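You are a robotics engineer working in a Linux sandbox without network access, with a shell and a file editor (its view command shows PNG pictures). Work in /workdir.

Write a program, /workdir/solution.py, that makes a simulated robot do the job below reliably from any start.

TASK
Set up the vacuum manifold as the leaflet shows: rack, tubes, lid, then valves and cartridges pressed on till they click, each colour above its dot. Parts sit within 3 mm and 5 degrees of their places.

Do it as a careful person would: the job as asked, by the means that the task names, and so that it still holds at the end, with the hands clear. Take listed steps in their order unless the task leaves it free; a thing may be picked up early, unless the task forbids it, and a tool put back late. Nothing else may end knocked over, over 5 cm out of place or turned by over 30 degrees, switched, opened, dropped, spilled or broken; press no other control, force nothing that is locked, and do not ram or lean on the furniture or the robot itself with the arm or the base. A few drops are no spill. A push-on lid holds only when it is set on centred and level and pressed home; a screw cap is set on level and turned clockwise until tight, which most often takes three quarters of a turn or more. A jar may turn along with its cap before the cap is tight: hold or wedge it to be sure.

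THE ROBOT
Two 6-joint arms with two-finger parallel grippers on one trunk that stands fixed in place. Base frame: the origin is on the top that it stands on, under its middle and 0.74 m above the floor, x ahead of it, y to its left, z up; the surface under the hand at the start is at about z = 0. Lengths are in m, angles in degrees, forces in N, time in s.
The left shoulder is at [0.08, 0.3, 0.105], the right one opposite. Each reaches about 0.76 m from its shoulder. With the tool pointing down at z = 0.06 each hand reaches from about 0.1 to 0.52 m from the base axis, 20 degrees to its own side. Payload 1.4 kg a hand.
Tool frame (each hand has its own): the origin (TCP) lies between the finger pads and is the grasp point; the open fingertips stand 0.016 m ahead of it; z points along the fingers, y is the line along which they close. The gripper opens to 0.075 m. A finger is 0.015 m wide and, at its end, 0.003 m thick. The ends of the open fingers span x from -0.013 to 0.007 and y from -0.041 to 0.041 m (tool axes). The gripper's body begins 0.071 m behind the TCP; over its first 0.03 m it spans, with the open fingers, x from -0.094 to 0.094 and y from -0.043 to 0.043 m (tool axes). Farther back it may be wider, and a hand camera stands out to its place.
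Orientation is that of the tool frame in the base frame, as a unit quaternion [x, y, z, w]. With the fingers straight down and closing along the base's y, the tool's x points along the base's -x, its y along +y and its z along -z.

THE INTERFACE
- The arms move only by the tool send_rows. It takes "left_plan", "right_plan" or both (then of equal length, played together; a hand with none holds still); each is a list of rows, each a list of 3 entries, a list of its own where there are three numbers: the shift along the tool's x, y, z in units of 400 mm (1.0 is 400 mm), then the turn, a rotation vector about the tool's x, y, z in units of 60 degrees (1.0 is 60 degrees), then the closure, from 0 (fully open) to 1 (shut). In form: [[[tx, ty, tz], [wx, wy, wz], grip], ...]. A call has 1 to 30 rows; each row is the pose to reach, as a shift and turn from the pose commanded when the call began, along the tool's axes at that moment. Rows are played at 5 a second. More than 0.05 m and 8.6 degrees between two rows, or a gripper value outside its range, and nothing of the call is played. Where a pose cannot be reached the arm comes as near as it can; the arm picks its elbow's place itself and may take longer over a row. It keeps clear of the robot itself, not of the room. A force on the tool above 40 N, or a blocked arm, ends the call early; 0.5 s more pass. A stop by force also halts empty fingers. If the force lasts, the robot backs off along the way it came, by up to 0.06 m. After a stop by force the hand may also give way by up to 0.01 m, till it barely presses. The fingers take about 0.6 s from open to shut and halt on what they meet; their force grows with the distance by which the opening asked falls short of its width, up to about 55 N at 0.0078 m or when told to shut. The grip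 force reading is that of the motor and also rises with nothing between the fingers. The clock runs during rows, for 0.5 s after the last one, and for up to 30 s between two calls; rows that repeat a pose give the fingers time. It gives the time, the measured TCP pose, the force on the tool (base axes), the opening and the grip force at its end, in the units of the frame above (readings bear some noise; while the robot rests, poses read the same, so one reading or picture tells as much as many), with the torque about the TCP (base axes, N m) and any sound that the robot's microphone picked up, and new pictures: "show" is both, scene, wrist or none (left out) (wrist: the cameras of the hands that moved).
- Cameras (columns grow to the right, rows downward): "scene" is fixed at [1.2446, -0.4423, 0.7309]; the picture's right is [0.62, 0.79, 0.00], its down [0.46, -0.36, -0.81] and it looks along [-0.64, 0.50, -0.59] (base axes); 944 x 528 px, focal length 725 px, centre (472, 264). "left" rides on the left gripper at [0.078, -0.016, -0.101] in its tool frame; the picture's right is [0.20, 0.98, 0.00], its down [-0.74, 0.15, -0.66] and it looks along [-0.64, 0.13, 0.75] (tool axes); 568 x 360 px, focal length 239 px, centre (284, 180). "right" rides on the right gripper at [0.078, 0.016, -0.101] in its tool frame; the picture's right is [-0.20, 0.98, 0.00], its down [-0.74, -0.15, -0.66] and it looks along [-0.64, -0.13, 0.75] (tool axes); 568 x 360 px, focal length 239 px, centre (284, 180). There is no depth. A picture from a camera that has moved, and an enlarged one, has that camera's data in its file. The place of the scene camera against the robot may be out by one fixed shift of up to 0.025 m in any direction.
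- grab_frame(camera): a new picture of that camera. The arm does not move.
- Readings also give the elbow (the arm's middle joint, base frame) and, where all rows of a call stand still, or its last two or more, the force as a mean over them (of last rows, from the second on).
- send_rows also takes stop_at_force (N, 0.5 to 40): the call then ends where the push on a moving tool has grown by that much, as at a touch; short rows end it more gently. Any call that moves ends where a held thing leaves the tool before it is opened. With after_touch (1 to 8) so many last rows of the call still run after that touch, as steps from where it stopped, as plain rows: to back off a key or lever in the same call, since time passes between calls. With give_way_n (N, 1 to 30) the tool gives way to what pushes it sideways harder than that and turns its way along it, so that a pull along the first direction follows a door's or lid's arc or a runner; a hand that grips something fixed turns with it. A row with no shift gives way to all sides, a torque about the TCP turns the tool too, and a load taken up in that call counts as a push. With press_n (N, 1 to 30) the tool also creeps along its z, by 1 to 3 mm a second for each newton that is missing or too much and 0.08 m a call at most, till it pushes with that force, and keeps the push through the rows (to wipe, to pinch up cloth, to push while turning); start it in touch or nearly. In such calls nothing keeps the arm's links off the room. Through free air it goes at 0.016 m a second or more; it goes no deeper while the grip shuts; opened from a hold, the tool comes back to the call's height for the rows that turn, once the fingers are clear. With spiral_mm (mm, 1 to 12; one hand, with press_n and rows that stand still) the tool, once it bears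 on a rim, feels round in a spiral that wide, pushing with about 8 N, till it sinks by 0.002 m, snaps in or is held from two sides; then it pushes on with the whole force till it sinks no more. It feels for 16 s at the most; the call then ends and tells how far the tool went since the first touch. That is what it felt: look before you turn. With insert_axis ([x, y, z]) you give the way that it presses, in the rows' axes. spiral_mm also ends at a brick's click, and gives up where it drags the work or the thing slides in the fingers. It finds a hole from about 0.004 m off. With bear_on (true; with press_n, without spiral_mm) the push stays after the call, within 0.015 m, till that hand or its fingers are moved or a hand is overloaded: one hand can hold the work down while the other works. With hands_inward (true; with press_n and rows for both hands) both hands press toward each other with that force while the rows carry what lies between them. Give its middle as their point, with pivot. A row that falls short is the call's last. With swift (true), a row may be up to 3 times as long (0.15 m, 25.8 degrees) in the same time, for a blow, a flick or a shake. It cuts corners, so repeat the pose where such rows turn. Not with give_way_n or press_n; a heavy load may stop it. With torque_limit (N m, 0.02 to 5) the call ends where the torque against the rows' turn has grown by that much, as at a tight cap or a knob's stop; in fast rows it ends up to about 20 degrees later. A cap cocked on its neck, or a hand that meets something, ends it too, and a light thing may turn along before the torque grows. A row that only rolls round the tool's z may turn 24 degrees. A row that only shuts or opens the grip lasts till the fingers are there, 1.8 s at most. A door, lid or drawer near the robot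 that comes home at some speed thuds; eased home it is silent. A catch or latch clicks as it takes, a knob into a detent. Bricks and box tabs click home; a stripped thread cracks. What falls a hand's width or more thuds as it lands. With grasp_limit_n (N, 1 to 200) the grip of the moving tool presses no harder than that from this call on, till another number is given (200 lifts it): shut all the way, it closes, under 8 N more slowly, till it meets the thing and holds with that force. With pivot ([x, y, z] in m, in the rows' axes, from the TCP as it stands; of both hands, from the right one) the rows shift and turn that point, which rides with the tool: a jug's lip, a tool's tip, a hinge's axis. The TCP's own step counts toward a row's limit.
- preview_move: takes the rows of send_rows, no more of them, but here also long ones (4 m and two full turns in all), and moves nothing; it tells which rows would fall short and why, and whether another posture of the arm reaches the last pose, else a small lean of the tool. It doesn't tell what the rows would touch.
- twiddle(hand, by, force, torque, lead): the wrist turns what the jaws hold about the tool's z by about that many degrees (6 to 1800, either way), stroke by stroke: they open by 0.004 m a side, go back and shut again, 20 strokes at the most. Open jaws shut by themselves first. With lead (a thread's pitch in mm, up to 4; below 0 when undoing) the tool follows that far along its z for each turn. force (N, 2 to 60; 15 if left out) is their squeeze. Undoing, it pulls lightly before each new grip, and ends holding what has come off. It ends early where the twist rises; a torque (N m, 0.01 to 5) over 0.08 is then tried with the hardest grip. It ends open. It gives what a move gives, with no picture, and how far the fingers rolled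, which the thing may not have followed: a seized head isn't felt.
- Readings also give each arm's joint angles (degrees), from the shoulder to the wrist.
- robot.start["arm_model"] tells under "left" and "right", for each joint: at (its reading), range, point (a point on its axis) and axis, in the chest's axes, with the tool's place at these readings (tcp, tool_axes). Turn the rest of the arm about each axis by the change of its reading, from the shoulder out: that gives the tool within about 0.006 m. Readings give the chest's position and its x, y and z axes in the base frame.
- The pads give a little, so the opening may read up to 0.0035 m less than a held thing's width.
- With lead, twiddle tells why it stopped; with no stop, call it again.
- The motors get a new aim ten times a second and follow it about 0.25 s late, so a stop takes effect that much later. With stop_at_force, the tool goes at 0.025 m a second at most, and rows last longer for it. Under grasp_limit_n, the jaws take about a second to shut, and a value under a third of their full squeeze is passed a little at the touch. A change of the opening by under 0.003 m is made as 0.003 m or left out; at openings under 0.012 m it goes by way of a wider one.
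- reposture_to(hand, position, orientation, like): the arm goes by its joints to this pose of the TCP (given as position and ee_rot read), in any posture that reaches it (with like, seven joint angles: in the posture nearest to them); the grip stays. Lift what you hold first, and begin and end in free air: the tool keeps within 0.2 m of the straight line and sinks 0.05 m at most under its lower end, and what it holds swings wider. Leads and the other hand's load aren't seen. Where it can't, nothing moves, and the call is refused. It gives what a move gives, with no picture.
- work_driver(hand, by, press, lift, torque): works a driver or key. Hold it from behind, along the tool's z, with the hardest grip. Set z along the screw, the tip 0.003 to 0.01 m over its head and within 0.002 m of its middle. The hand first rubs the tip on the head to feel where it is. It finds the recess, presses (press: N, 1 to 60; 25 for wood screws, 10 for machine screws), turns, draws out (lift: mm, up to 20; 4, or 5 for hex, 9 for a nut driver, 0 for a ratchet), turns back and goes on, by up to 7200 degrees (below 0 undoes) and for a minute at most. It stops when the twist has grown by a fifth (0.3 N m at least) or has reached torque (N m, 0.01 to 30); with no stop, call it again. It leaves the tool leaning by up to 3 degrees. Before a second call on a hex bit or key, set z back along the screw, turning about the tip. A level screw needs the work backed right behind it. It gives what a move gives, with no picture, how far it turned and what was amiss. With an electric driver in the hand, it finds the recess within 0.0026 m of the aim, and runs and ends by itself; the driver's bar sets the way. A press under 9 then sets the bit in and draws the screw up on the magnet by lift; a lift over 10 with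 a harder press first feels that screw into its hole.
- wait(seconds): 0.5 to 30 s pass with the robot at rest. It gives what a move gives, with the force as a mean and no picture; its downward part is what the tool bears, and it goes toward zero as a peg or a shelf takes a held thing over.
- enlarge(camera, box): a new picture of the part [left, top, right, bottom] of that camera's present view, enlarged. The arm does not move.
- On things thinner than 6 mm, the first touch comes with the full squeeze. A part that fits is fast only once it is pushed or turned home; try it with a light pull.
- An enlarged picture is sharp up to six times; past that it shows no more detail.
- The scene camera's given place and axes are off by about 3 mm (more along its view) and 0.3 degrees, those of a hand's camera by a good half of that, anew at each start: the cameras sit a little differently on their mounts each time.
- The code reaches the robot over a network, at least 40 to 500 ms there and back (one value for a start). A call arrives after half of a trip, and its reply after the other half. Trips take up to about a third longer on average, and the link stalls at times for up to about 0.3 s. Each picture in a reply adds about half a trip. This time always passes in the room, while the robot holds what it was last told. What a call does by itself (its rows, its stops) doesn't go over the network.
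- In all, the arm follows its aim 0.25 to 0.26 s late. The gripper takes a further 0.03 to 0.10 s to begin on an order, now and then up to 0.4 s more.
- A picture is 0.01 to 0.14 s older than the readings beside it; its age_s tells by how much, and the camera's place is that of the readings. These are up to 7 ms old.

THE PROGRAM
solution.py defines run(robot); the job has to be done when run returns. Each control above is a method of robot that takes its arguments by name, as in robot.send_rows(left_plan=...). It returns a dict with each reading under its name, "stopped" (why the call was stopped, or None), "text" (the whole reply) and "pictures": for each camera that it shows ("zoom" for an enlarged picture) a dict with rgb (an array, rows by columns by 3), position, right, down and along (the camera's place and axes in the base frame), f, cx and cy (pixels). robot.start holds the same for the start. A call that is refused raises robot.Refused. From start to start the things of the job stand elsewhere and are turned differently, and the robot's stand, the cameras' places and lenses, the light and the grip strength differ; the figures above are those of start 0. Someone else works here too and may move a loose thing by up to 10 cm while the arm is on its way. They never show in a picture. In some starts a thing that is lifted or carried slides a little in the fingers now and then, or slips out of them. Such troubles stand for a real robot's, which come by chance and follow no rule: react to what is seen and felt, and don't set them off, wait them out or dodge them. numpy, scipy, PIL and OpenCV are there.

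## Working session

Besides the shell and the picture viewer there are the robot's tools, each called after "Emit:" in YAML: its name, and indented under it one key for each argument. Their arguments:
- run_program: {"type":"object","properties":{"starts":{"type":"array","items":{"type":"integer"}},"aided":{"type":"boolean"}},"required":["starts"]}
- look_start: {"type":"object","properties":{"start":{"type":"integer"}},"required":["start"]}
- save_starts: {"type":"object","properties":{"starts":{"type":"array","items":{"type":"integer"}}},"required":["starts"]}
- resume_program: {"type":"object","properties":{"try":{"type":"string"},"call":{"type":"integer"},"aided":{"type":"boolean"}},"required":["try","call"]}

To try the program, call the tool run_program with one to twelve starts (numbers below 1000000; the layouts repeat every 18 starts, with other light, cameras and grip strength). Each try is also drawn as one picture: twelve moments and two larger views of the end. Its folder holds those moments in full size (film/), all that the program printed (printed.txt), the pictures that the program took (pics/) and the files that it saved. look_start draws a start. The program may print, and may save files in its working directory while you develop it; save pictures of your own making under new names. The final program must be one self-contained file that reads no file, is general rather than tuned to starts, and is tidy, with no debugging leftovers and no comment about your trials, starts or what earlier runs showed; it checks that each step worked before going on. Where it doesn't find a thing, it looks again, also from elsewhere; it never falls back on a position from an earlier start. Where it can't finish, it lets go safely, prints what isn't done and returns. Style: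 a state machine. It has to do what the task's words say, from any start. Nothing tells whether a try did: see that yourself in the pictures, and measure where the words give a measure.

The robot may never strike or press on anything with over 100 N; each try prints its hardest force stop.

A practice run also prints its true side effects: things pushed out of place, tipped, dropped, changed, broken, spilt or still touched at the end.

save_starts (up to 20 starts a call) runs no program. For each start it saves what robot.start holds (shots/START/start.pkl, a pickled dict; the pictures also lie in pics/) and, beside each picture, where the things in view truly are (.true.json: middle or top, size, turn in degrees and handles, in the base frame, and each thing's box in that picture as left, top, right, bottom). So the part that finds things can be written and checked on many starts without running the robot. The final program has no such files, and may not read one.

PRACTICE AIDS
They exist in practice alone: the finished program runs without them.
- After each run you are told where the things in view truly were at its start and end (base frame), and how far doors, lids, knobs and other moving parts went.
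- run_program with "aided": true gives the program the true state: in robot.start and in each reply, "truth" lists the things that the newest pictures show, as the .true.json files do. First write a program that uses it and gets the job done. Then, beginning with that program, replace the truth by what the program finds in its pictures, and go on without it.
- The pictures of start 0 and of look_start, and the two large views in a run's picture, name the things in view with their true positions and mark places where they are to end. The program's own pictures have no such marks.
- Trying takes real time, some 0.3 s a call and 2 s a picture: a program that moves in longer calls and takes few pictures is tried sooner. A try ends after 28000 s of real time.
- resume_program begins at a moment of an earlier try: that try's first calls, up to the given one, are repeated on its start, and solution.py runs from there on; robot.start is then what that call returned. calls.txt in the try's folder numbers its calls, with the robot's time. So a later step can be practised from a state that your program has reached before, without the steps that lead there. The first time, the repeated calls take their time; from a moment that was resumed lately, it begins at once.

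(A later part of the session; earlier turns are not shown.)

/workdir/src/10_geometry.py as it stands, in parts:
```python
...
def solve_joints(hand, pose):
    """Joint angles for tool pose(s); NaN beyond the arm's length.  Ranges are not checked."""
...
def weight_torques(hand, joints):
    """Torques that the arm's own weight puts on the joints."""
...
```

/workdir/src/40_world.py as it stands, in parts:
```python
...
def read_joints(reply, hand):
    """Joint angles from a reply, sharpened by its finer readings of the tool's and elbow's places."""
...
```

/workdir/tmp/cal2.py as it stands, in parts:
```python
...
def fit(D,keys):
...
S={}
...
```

```bash
cd /workdir; cat > tmp/cal3.py <<'E'
from cal2 import *
for (run,h),D in S.items():
    L=pickle.load(open(f'runs/{run}/log.pkl','rb')); Q={l['n']:read_joints(l['r'],h) for l in L if 'left_position' in l['r']}
    N=sorted(Q)
    for d in D:
        J=d['F']['off']/3; g=weight_torques(h,d['q']); d['g']=g; d['J']=J
        for b in (0.3,0.7,1.2):
            s=np.zeros(6)
            for n0,n1 in zip(N,N[1:]):
                if n1<=d['n']: s=np.clip(s-(Q[n1]-Q[n0])/DEG/b,-1,1)
            d['F'][f'play{b}']=J*s; d['s']=s
        lag=(solve_joints(h,d['cmd'])-d['q']); d['lag']=lag/DEG
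        tau=lag*[80,80,80,10,10,10]; d['tau']=tau-g
        d['F']['tau']=J*lag/DEG
        for k in (.03,.1,.3): d['F'][f'mot{k}']=J*np.tanh((tau-g)/k)
if __name__=='__main__':
  b=['off','mount','base']
  for keys in [b+k for k in (['lag'],['tau'],['play0.3'],['play0.7'],['play1.2'],['mot0.03'],['mot0.1'],['mot0.3'])]+[b+['play0.7',k] for k in ('grav','sgn','gain','sin','geo','tau','mot0.1')]+[b+['play0.7','grav',k] for k in ('sgn','gain','sin','sin2','geo','tau','mot0.1')]:
    o=[fit(D,keys) for D in S.values()]
    print(keys[3:],np.array([a[2] for a in o]),1.48*np.median(np.abs(np.vstack([a[1] for a in o])),0))
  for k,D in S.items():
    x,R,e=fit(D,b+['play0.7','grav']); print(k,'off',x[:6]*3,'mount',x[6:9]*1.5,x[9:12]*.2,'base',x[12:15]*2,x[15:18]*.5,'\n    play',x[18:24],'grav',x[24:]*[.1,.3,.3,1,1,1])
E
python3 tmp/cal3.py
```

```text
['lag'] [3.74 4.49 8.34 6.76 7.96 6.6 ] [1.17 0.79 0.6  0.19 0.28 0.27]
['tau'] [3.2  3.9  5.33 5.57 4.61 4.  ] [0.74 0.74 0.53 0.16 0.16 0.17]
['play0.3'] [4.32 4.01 7.8  7.1  7.5  7.07] [1.21 0.75 0.62 0.18 0.28 0.27]
['play0.7'] [4.32 4.15 7.82 6.6  7.29 7.34] [1.16 0.73 0.62 0.18 0.29 0.26]
['play1.2'] [4.28 4.38 8.5  6.55 7.27 7.41] [1.17 0.74 0.63 0.18 0.28 0.26]
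['mot0.03'] [3.84 4.49 7.7  7.19 8.63 7.29] [1.05 0.82 0.69 0.23 0.26 0.27]
['mot0.1'] [3.64 4.28 7.45 6.97 7.82 7.04] [1.03 0.77 0.7  0.21 0.24 0.26]
['mot0.3'] [3.15 3.77 5.95 5.55 6.7  5.62] [0.9  0.72 0.69 0.16 0.16 0.23]
['play0.7', 'grav'] [3.7  4.1  7.48 6.22 6.94 7.63] [1.12 0.68 0.58 0.21 0.27 0.27]
['play0.7', 'sgn'] [4.03 4.11 8.05 7.3  7.34 7.71] [1.16 0.73 0.64 0.19 0.28 0.25]
['play0.7', 'gain'] [3.13 3.83 6.61 6.09 6.33 7.4 ] [0.96 0.58 0.55 0.21 0.26 0.25]
['play0.7', 'sin'] [2.96 3.63 6.62 5.6  5.8  6.09] [0.94 0.55 0.55 0.19 0.26 0.23]
['play0.7', 'geo'] [3.59 3.55 7.24 6.31 7.36 7.78] [1.   0.71 0.56 0.18 0.25 0.25]
['play0.7', 'tau'] [2.94 3.45 5.02 4.23 4.69 3.87] [0.63 0.7  0.46 0.15 0.16 0.15]
['play0.7', 'mot0.1'] [3.31 4.13 6.46 6.73 6.46 5.9 ] [1.01 0.68 0.55 0.17 0.2  0.23]
['play0.7', 'grav', 'sgn'] [3.71 4.04 6.55 6.62 6.66 7.63] [1.1  0.65 0.56 0.19 0.27 0.26]
['play0.7', 'grav', 'gain'] [3.11 3.98 6.63 6.24 6.36 7.25] [0.96 0.6  0.59 0.21 0.27 0.25]
['play0.7', 'grav', 'sin'] [2.96 3.81 6.64 5.67 6.07 5.92] [0.94 0.57 0.6  0.18 0.26 0.23]
['play0.7', 'grav', 'sin2'] [3.08 3.82 7.64 6.06 6.14 6.01] [1.03 0.64 0.57 0.18 0.25 0.22]
['play0.7', 'grav', 'geo'] [2.83 3.43 7.27 6.33 6.3  7.49] [1.05 0.62 0.56 0.17 0.25 0.25]
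['play0.7', 'grav', 'tau'] [2.46 3.43 4.75 3.7  3.97 3.46] [0.66 0.62 0.47 0.14 0.12 0.14]
['play0.7', 'grav', 'mot0.1'] [2.92 4.02 6.64 6.45 6.21 6.16] [1.05 0.66 0.49 0.19 0.21 0.23]
('004_start8', 'left') off [-0.71  0.84 -0.23 -2.34 -2.21 -0.33] mount [-0.27  0.74 -1.94] [-0.06 -0.07 -0.05] base [-8.65 -0.47  0.09] [-0.44 -1.36 -0.02] 
    play [0.07 0.02 0.03 0.08 0.11 0.38] grav [ 0.    0.03  0.1   0.29  2.39 -0.  ]
('004_start8', 'right') off [-0.11  0.57 -0.31  5.06 -1.    1.19] mount [-0.2   0.9   6.32] [-0.07 -0.01  0.02] base [23.6  -4.28 -3.55] [ 0.11 -1.3  -0.  ] 
    play [0.1  0.05 0.   0.05 0.19 0.31] grav [ 0.    0.05  0.21  0.63  0.52 -0.  ]
('004_start9', 'left') off [ 0.09  0.62 -1.23  1.11  1.35 -0.7 ] mount [-1.15 -3.08  0.92] [-0.02  0.02  0.05] base [ 5.79  2.08 -2.12] [-0.17 -1.44  0.  ] 
    play [0.15 0.1  0.05 0.22 0.5  1.2 ] grav [0.   0.03 0.23 1.07 2.58 0.  ]
('004_start9', 'right') off [ 0.29 -0.54  1.94 -2.28  0.41 -1.24] mount [-1.08 -0.92  0.27] [-0.12 -0.09 -0.04] base [-3.67  1.24  1.67] [-0.4  -0.64  0.01] 
    play [0.13 0.13 0.07 0.08 0.4  1.01] grav [ 0.    0.06 -0.08  0.23  0.74 -0.  ]
('004_start13', 'left') off [ 0.07  0.32  0.48 -2.43  0.14  1.17] mount [ 0.41 -0.76  1.32] [-0.06 -0.01  0.  ] base [-6.8  -3.02 -1.16] [-0.29 -1.75  0.  ] 
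    play [0.04 0.11 0.06 0.17 0.17 0.95] grav [0.   0.09 0.06 0.86 3.33 0.  ]
('004_start13', 'right') off [-0.03  0.34  0.22  1.21  0.61 -0.17] mount [ 0.59  0.61 -0.4 ] [-0.15  0.07  0.03] base [ 5.01  2.7  -1.81] [ 0.15 -1.03 -0.  ] 
    play [0.11 0.05 0.   0.16 0.26 0.85] grav [0.   0.04 0.07 0.42 2.3  0.  ]
```

```bash
cd /workdir && ls -la . src dev tmp runs && cat build.py && wc -l src/*
```

```text
.:
total 44
drwxr-xr-x  9 agent agent 4096 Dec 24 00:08 .
drwxr-xr-x 22 root  root  4096 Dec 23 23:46 ..
-rw-r--r--  1 agent agent  135 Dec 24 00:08 build.py
drwxr-xr-x  3 agent agent 4096 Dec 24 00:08 dev
drwxr-xr-x  2 agent agent 4096 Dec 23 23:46 pics
drwxr-xr-x 11 agent agent 4096 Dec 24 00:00 runs
drwxr-xr-x 20 agent agent 4096 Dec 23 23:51 shots
-rw-r--r--  1 agent agent 3444 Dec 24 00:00 solution.py
drwxr-xr-x  2 agent agent 4096 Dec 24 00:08 src
drwxr-xr-x  3 agent agent 4096 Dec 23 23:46 start0
drwxr-xr-x  2 agent agent 4096 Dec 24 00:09 tmp

dev:
total 68
drwxr-xr-x 3 agent agent  4096 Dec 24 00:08 .
drwxr-xr-x 9 agent agent  4096 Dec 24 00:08 ..
drwxr-xr-x 2 agent agent  4096 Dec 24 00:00 __pycache__
-rw-r--r-- 1 agent agent  1925 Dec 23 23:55 kin.py
-rw-r--r-- 1 agent agent  2828 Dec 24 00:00 rb.py
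-rw-r--r-- 1 agent agent 42135 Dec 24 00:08 sol.py
-rw-r--r-- 1 agent agent  1769 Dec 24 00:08 util.py

runs:
total 44
drwxr-xr-x 11 agent agent 4096 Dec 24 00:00 .
drwxr-xr-x  9 agent agent 4096 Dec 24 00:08 ..
drwxr-xr-x  4 agent agent 4096 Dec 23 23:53 002_start0
drwxr-xr-x  4 agent agent 4096 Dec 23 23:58 003_start1
drwxr-xr-x  4 agent agent 4096 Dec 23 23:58 003_start2
drwxr-xr-x  4 agent agent 4096 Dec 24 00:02 004_start1
drwxr-xr-x  4 agent agent 4096 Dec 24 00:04 004_start13
drwxr-xr-x  4 agent agent 4096 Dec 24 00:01 004_start2
drwxr-xr-x  4 agent agent 4096 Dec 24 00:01 004_start3
drwxr-xr-x  4 agent agent 4096 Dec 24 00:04 004_start8
drwxr-xr-x  4 agent agent 4096 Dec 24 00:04 004_start9

src:
total 56
drwxr-xr-x 2 agent agent  4096 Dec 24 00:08 .
drwxr-xr-x 9 agent agent  4096 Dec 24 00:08 ..
-rw-r--r-- 1 agent agent  6624 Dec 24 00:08 10_geometry.py
-rw-r--r-- 1 agent agent  9823 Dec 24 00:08 20_shapes.py
-rw-r--r-- 1 agent agent 14066 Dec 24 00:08 30_vision.py
-rw-r--r-- 1 agent agent 11622 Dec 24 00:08 40_world.py

tmp:
total 18808
drwxr-xr-x 2 agent agent    4096 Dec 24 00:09 .
drwxr-xr-x 9 agent agent    4096 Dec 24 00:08 ..
-rw-r--r-- 1 agent agent     999 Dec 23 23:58 an1.py
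-rw-r--r-- 1 agent agent    1458 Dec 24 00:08 cal1.py
-rw-r--r-- 1 agent agent    1970 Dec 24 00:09 cal2.py
-rw-r--r-- 1 agent agent    1378 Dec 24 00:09 cal3.py
-rw-r--r-- 1 agent agent  370977 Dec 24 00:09 cal_004_start13.pkl
-rw-r--r-- 1 agent agent  370962 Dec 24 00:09 cal_004_start8.pkl
-rw-r--r-- 1 agent agent  371157 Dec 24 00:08 cal_004_start9.pkl
-rw-r--r-- 1 agent agent    4362 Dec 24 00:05 geo.py
-rw-r--r-- 1 agent agent    2090 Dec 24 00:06 geo2.py
-rw-r--r-- 1 agent agent     623 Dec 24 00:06 grid.py
-rw-r--r-- 1 agent agent     696 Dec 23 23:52 lay.py
-rw-r--r-- 1 agent agent 2403256 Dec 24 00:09 m.png
-rw-r--r-- 1 agent agent 2113317 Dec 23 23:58 m1.png
-rw-r--r-- 1 agent agent     780 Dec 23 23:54 mont.py
-rw-r--r-- 1 agent agent     301 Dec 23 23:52 sheet.py
-rw-r--r-- 1 agent agent 4499799 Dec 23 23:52 sheet0.png
-rw-r--r-- 1 agent agent 4557800 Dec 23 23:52 sheet1.png
-rw-r--r-- 1 agent agent 4507617 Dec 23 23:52 sheet2.png
import glob,sys
src=''.join(open(f).read() for f in sorted(glob.glob('/workdir/src/*.py')))
open('/workdir/dev/sol.py','w').write(src)
  182 src/10_geometry.py
  199 src/20_shapes.py
  243 src/30_vision.py
  239 src/40_world.py
  863 total
```

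```bash
cd /workdir && cat src/10_geometry.py src/20_shapes.py
```

```text
"""Sets up a vacuum manifold: rack, tubes, lid, valves and cartridges.

The program keeps a solid model of the bench.  Every picture is matched against that model, and
one Kalman filter turns the matches into the places of the things, the errors of the cameras and
the errors of the arms.  Grasps and paths are searched in the same model.  A state machine takes
the parts in the leaflet's order and checks each one before it goes on.
Units are metres, radians and newtons; poses are 4 x 4 matrices.
"""
import itertools

import cv2
import numpy as np
from scipy import ndimage
from scipy.spatial import ConvexHull
from scipy.spatial.transform import Rotation

MM = 0.001
DEG = np.pi / 180
UP = np.array([0.0, 0.0, 1.0])


# ---------------------------------------------------------------------------------------------
# Poses
# ---------------------------------------------------------------------------------------------

def turn(axis, angle):
    """Rotation(s) about a coordinate axis, as poses."""
    angle = np.asarray(angle, float)
    pose = np.zeros(angle.shape + (4, 4))
    i, j = (axis + 1) % 3, (axis + 2) % 3
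    pose[..., axis, axis] = pose[..., 3, 3] = 1
    pose[..., i, i] = pose[..., j, j] = np.cos(angle)
    pose[..., j, i] = np.sin(angle)
    pose[..., i, j] = -pose[..., j, i]
    return pose


def shift(x=0.0, y=0.0, z=0.0):
    """Translation(s), as poses."""
    x, y, z = np.broadcast_arrays(x, y, z)
    pose = np.zeros(x.shape + (4, 4)) + np.eye(4)
    pose[..., 0, 3], pose[..., 1, 3], pose[..., 2, 3] = x, y, z
    return pose


def inverse(pose):
    out = np.zeros(pose.shape)
    out[..., :3, :3] = np.swapaxes(pose[..., :3, :3], -1, -2)
    out[..., :3, 3:] = -out[..., :3, :3] @ pose[..., :3, 3:]
    out[..., 3, 3] = 1
    return out


def carry(pose, points):
    """Points (n x 3, or one) of a frame, expressed in its parent."""
    points = np.asarray(points, float)
    if points.ndim == 1:
        return pose[..., :3, :3] @ points + pose[..., :3, 3]
    return points @ np.swapaxes(pose[..., :3, :3], -1, -2) + pose[..., None, :3, 3]


def nudge(twist):
    """Pose(s) from a shift and a rotation vector."""
    twist = np.asarray(twist, float)
    pose = shift(twist[..., 0], twist[..., 1], twist[..., 2])
    pose[..., :3, :3] = Rotation.from_rotvec(twist[..., 3:]).as_matrix()
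    return pose


def twist_of(pose):
    return np.concatenate([pose[..., :3, 3], Rotation.from_matrix(pose[..., :3, :3]).as_rotvec()], -1)


def adjoint(pose):
    """Maps twists of a frame to twists of its parent."""
    out = np.zeros((6, 6))
    out[:3, :3] = out[3:, 3:] = pose[:3, :3]
    out[:3, 3:] = np.cross(pose[:3, 3], pose[:3, :3].T).T
    return out


def norm(vectors):
    return np.linalg.norm(vectors, axis=-1)


def unit(vectors):
    return vectors / np.maximum(norm(vectors), 1e-12)[..., None]


def wrap(angle):
    return (angle + np.pi) % (2 * np.pi) - np.pi


def yaw_of(pose):
    return np.arctan2(pose[..., 1, 0], pose[..., 0, 0])


def lean_of(pose):
    return np.arccos(np.clip(pose[..., 2, 2], -1, 1))


def flat(x, y, z, yaw):
    return shift(x, y, z) @ turn(2, yaw)


def grid(*axes):
    """All combinations of the values, one array an axis."""
    return [a.ravel() for a in np.meshgrid(*axes, indexing="ij")]


# ---------------------------------------------------------------------------------------------
# Arm kinematics (joint angles are counted alike for both arms)
# ---------------------------------------------------------------------------------------------

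SIDES = {"left": 1, "right": -1}
SHOULDER = {hand: np.array([0.06, 0.3 * side, 0.105]) for hand, side in SIDES.items()}
JOINT_AXES = (2, 1, 1, 1, 0, 2)
LINKS = np.array([[0.02, 0, 0], [0, 0, 0.264], [-0.06, 0, 0.245], [0, 0, 0.074], [0, 0, 0],
                  [0.044, 0, 0.1664]])
JOINT_LOW = np.array([-148, -88, 2, -88, -88, -118]) * DEG
JOINT_HIGH = np.array([148, 118, 175, 88, 88, 118]) * DEG
LINK_MASSES = (0.0, 1.47, 0.98, 0.47, 0.40, 0.55)
LINK_CENTRES = np.array([[0, 0, 0], [0, 0, 0.13], [-0.054, 0, 0.122], [-0.05, 0, 0.058],
                         [0, 0, 0.004], [0, 0, 0.075]])


def other(hand):
    return "left" if hand == "right" else "right"


def link_poses(hand, joints):
    """Poses of the six links and of the tool."""
    pose, poses = shift(*SHOULDER[hand]), []
    for k, axis in enumerate(JOINT_AXES):
        poses.append(pose @ turn(axis, joints[..., k]))
        pose = poses[-1] @ shift(*LINKS[k])
    return poses + [pose]


def tool_pose(hand, joints):
    return link_poses(hand, joints)[-1]


def solve_joints(hand, pose):
    """Joint angles for tool pose(s); NaN beyond the arm's length.  Ranges are not checked."""
    wrist = carry(pose, -LINKS[5]) - SHOULDER[hand]
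    swing = np.arctan2(wrist[..., 1], wrist[..., 0])
    in_plane = turn(2, -swing) @ pose
    side = -np.arcsin(np.clip(in_plane[..., 1, 2], -1, 1))
    pitch = np.arctan2(in_plane[..., 0, 2], in_plane[..., 2, 2]) % (2 * np.pi)
    out = np.hypot(wrist[..., 0], wrist[..., 1]) - LINKS[0, 0] - LINKS[3, 2] * np.sin(pitch)
    high = wrist[..., 2] - LINKS[3, 2] * np.cos(pitch)
    upper, fore = norm(LINKS[1]), norm(LINKS[2])
    cosine = (out ** 2 + high ** 2 - upper ** 2 - fore ** 2) / (2 * upper * fore)
    bend = np.arccos(np.where(np.abs(cosine) <= 1, cosine, np.nan))
    lift = np.arctan2(out, high) - np.arctan2(fore * np.sin(bend), upper + fore * np.cos(bend))
    elbow = bend + np.arctan2(-LINKS[2, 0], LINKS[2, 2])
    roll = yaw_of(turn(0, -side) @ turn(1, -pitch) @ in_plane)
    return np.stack([swing, lift, elbow, pitch - lift - elbow, side, roll], -1)


def joint_twists(hand, joints):
    """Twist of the tool about the base origin for each joint (6 x 6)."""
    poses = link_poses(hand, joints)
    axes = np.array([poses[k][:3, axis] for k, axis in enumerate(JOINT_AXES)])
    points = np.array([pose[:3, 3] for pose in poses[:6]])
    return np.hstack([np.cross(points, axes), axes]).T


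def force_torques(hand, joints, point, force):
    """Torques that a force at a point of the tool puts on the joints."""
    return joint_twists(hand, joints).T @ np.concatenate([force, np.cross(point, force)])


def weight_torques(hand, joints):
    """Torques that the arm's own weight puts on the joints."""
    poses, twists, torques = link_poses(hand, joints), joint_twists(hand, joints), np.zeros(6)
    for k, (mass, centre) in enumerate(zip(LINK_MASSES, LINK_CENTRES)):
        weight = -9.81 * mass * UP
        wrench = np.concatenate([weight, np.cross(carry(poses[k], centre), weight)])
        torques[:k + 1] += wrench @ twists[:, :k + 1]
    return torques


# ---------------------------------------------------------------------------------------------
# Solid models (dimensions in mm)
# ---------------------------------------------------------------------------------------------

COLOURS = ("red", "yellow", "green", "blue")
PAINTS = {  # colour of a face that looks up, in a picture balanced on the bench; opacity
    "unknown": ((110, 95, 60), 1), "bench": ((165, 185, 100), 1), "dark": ((48, 46, 38), 1),
    "grey": ((128, 120, 90), 1), "white": ((245, 222, 165), 1), "red": ((190, 42, 25), 1),
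    "yellow": ((230, 180, 25), 1), "green": ((48, 125, 42), 1), "blue": ((48, 76, 125), 1),
    "hand": ((58, 52, 40), 1), "glass": ((130, 155, 100), 0.22), "clear": ((225, 205, 150), 0.25),
    "milky": ((235, 205, 145), 0.5)}
PAINT = {name: k for k, name in enumerate(PAINTS)}
PAINT_RGB = np.array([rgb for rgb, _ in PAINTS.values()], float)
PAINT_OPACITY = np.array([opacity for _, opacity in PAINTS.values()], float)


class Hull:
    """A convex solid.  Its lines (start, end, radius) are the edges that pictures are matched on."""

    def __init__(self, corners, paint, lines=(), hard=True):
        corners = np.array(corners, float) * MM
        self.planes = np.unique(ConvexHull(corners).equations.round(7), axis=0)
        self.centre = (corners.min(0) + corners.max(0)) / 2
        self.reach = norm(corners - self.centre).max()
        self.paint, self.hard = PAINT[paint], hard
        self.lines = [(np.array(a) * MM, np.array(b) * MM, radius * MM) for a, b, radius in lines]
        self.circles = []

    def hit(self, origin, rays):
        """Distance along each ray to the solid (inf for a miss) and the normal there."""
        slope = rays @ self.planes[:, :3].T
        slope[np.abs(slope) < 1e-12] = 1e-12
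        reach = -(self.planes[:, :3] @ origin + self.planes[:, 3]) / slope
        entries = np.where(slope < 0, reach, -np.inf)
        near, far = entries.max(1), np.where(slope > 0, reach, np.inf).min(1)
        return np.where((near < far) & (near > 0), near, np.inf), self.planes[entries.argmax(1), :3]

    def distance(self, points):
        return (points @ self.planes[:, :3].T + self.planes[:, 3]).max(-1)


class Box(Hull):
    def __init__(self, x, y, z, paint, bevel=0.0, traced=True, hard=True):
        spans = [(-s, s) if np.isscalar(s) else s for s in (x, y, z)]
        core = np.array(list(itertools.product(*[(a + bevel, b - bevel) for a, b in spans])))
        lines = [(core[i], core[i | bit], bevel) for i in range(8) for bit in (1, 2, 4) if not i & bit]
        super().__init__(list(itertools.product(*spans)), paint, lines if traced else (), hard)
        self.half = np.ptp(spans, axis=1) * MM / 2

    def distance(self, points):
        beyond = np.abs(points - self.centre) - self.half
        return norm(np.maximum(beyond, 0)) + np.minimum(beyond.max(-1), 0)


class Rod:
    """A cylinder between two points."""

    def __init__(self, start, end, radius, paint, traced=True, hard=True):
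        start, end = np.array(start, float) * MM, np.array(end, float) * MM
        self.centre, self.axis = (start + end) / 2, unit(end - start)
        self.half, self.radius = norm(end - start) / 2, radius * MM
        self.reach = np.hypot(self.half, self.radius)
        self.paint, self.hard = PAINT[paint], hard
        thick = self.half > 0.3 * MM
        self.lines = [(start, end, self.radius)] if traced and thick else []
        self.circles = [(point, self.axis, self.radius) for point in (end, start)[:1 + thick] if traced]

    def hit(self, origin, rays):
        origin = origin - self.centre
        height, climb = origin @ self.axis, rays @ self.axis
        climb[np.abs(climb) < 1e-12] = 1e-12
        start, drift = origin - height * self.axis, rays - climb[:, None] * self.axis
        a, b = (drift ** 2).sum(1) + 1e-15, drift @ start
        square = b ** 2 - a * (start @ start - self.radius ** 2)
        root = np.sqrt(np.maximum(square, 0))
        cap, wall = (-np.sign(climb) * self.half - height) / climb, (-b - root) / a
        near = np.maximum(cap, wall)
        far = np.minimum((np.sign(climb) * self.half - height) / climb, (root - b) / a)
        normal = np.where((cap > wall)[:, None], -np.sign(climb)[:, None] * self.axis,
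                          (start + wall[:, None] * drift) / self.radius)
        return np.where((square > 0) & (near < far) & (near > 0), near, np.inf), normal

    def distance(self, points):
        points = points - self.centre
        height = points @ self.axis
        radial = np.sqrt(np.maximum((points ** 2).sum(-1) - height ** 2, 0)) - self.radius
        axial = np.abs(height) - self.half
        return np.hypot(np.maximum(radial, 0), np.maximum(axial, 0)) + np.minimum(np.maximum(radial, axial), 0)


def post(x, y, low, high, radius, paint, **options):
    return Rod((x, y, low), (x, y, high), radius, paint, **options)


def disc(x, y, z, radius, paint, traced=True):
    return post(x, y, z, z + 0.05, radius, paint, traced=traced, hard=False)


PORT_X = {colour: (k - 1.5) * 44 * MM for k, colour in enumerate(COLOURS)}
SLOT_X = (np.arange(4) - 1.5) * 52 * MM
SLOT_Y = {"valve": -62 * MM, "cartridge": 0.0, "tube": 62 * MM}
RAIL_TOP = {"valve": 20 * MM, "cartridge": 36 * MM, "tube": 46 * MM}
BOARD_TOP = 8 * MM
TANK_FLOOR, TANK_RIM = 12 * MM, 124 * MM
RACK_FLOOR, RACK_DECK = 4 * MM, 60 * MM
LID_SEAT, LID_TOP = 27 * MM, 53 * MM
TIP = 8 * MM
LENGTH = {"tube": 100 * MM, "valve": 29 * MM, "cartridge": 74 * MM}


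def stand_shape(_):
    solids = [Box(110, 95, (0, 8), "dark", 2.5)]
    for kind, hole in (("valve", 3.5), ("cartridge", 8.5), ("tube", 8.9)):
        y, top = SLOT_Y[kind] / MM, RAIL_TOP[kind] / MM
        solids.append(Box(100, (y - 15, y + 15), (8, top), "grey"))
        solids += [disc(x / MM, y, top, hole, "dark", traced=kind != "tube") for x in SLOT_X]
    return solids


def board_shape(_):
    return [Box(115, 115, (0, 8), "dark", 2.5)]


def tank_shape(_):
    solids = [Box(108, 52, (0, 12), "dark", 3),
              Box(96, (-46.3, -46), (17, 41), "white", traced=False, hard=False),
              Rod((126, -9, 86), (126, 9, 86), 22, "unknown", traced=False),
              Rod((102, 0, 52), (154, 0, 52), 7, "unknown", traced=False)]
    for side in (-1, 1):
        solids.append(Box(102, sorted((38 * side, 46 * side)), (12, 124), "glass", traced=False))
        solids.append(Box(sorted((94 * side, 102 * side)), 38, (12, 124), "glass", traced=False))
    return solids + [Rod((x / MM, -45.9, 29), (x / MM, -46.4, 29), 9, colour, traced=False, hard=False)
                     for colour, x in PORT_X.items()]


def rack_shape(_):
    solids = [Box(92.5, 36.5, (0, 4), "white", 1.5), Box(91, 18, (15, 20), "white"),
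              Box(91, 18, (55, 60), "white"), Box(8, 6, (60, 98), "white", 2)]
    solids += [post(x, y, 4, 55, 3, "white") for x in (-84, 84) for y in (-12, 12)]
    return solids + [disc(x / MM, 0, z, 10.5, "unknown", traced=False) for x in PORT_X.values() for z in (20, 60)]


def lid_shape(_):
    solids = [Box(104, 48, (28, 36), "white", 2), Box(86, 14, (36, 53), "white")]
    solids += [post(x, y, 0, 28, 3.5, "unknown", traced=False) for x in (-89.5, 89.5) for y in (-33, 33)]
    for colour, x in PORT_X.items():
        solids += [disc(x / MM, 0, 53, 11.5, colour), disc(x / MM, 0, 53.05, 5, "white")]
    return solids


def tube_shape(colour):
    return [post(0, 0, 72, 100, 8, colour), post(0, 0, 0, 72, 8, "clear", traced=False)]


def valve_shape(colour):
    return [post(0, 0, 8, 29, 8, colour), post(0, 0, 0, 8, 2.2, "white", traced=False)]


def cartridge_shape(colour):
    return [post(0, 0, 54, 72, 7.8, colour), post(0, 0, 72, 74, 10.5, colour),
            post(0, 0, 30, 54, 7.7, "milky"), post(0, 0, 12, 30, 7.7, "white"),
            post(0, 0, 0, 12, 2.2, "white", traced=False)]


SHAPES = {"stand": stand_shape, "board": board_shape, "tank": tank_shape, "rack": rack_shape,
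          "lid": lid_shape, "tube": tube_shape, "valve": valve_shape, "cartridge": cartridge_shape}


def finger_shape(side):
    """A finger in the tool frame, with its pad in the plane y = 0."""
    def wedge(outline):
        return Hull([(x, side * y, z) for x, z, thick in outline for y in (0, thick)], "hand")
    return [wedge([(3.5, 18, 3), (-7, 18, 3), (6.5, -10, 9), (-31, -10, 9)]),
            wedge([(6.5, -10, 9), (-31, -10, 9), (6.5, -48, 23), (-63, -48, 23)]),
            wedge([(6.5, -48, 23), (-66, -48, 23), (-92, -56, 23), (6.5, -72, 23), (-92, -72, 23)])]


def hand_shape(side):
    return [Box((-92, 5), 48, (-92, -64), "hand", traced=False),
            post(-44, 0, -200, -92, 31, "hand", traced=False),
            Rod((-20, 5 * side, -135), (86, 17 * side, -112), 7, "hand", traced=False)]


FINGER_SHAPES = {side: finger_shape(side) for side in (-1, 1)}
HAND_SHAPES = {hand: hand_shape(-side) for hand, side in SIDES.items()}
CAMERA_SHAPE = [Box(13, 13, (-26, -1), "hand", traced=False)]
LINK_SHAPES = [
    [post(0, 0, -105, 0, 45, "unknown", traced=False), Rod((20, -50, 0), (20, 50, 0), 42, "unknown", traced=False)],
    [post(0, 0, 0, 264, 42, "unknown", traced=False), Rod((0, -50, 264), (0, 50, 264), 42, "unknown", traced=False)],
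    [Rod((-60, 0, 10), (-60, 0, 245), 38, "unknown", traced=False),
     Rod((0, 0, 0), (-60, 0, 40), 38, "unknown", traced=False),
     Rod((-60, -42, 245), (-60, 42, 245), 36, "unknown", traced=False)],
    [Rod((-100, 0, 74), (-30, 0, 74), 36, "unknown", traced=False),
     Rod((0, 0, 0), (-70, 0, 60), 38, "unknown", traced=False)]]
FIXTURE_SHAPE = [post(0, 0, 0, 75, 52, "unknown", traced=False), post(0, 0, 75, 900, 25, "unknown", traced=False),
                 Box((22, 98), (198, 402), (0, 22), "unknown", traced=False),
                 Box((22, 98), (-402, -198), (0, 22), "unknown", traced=False)]
```

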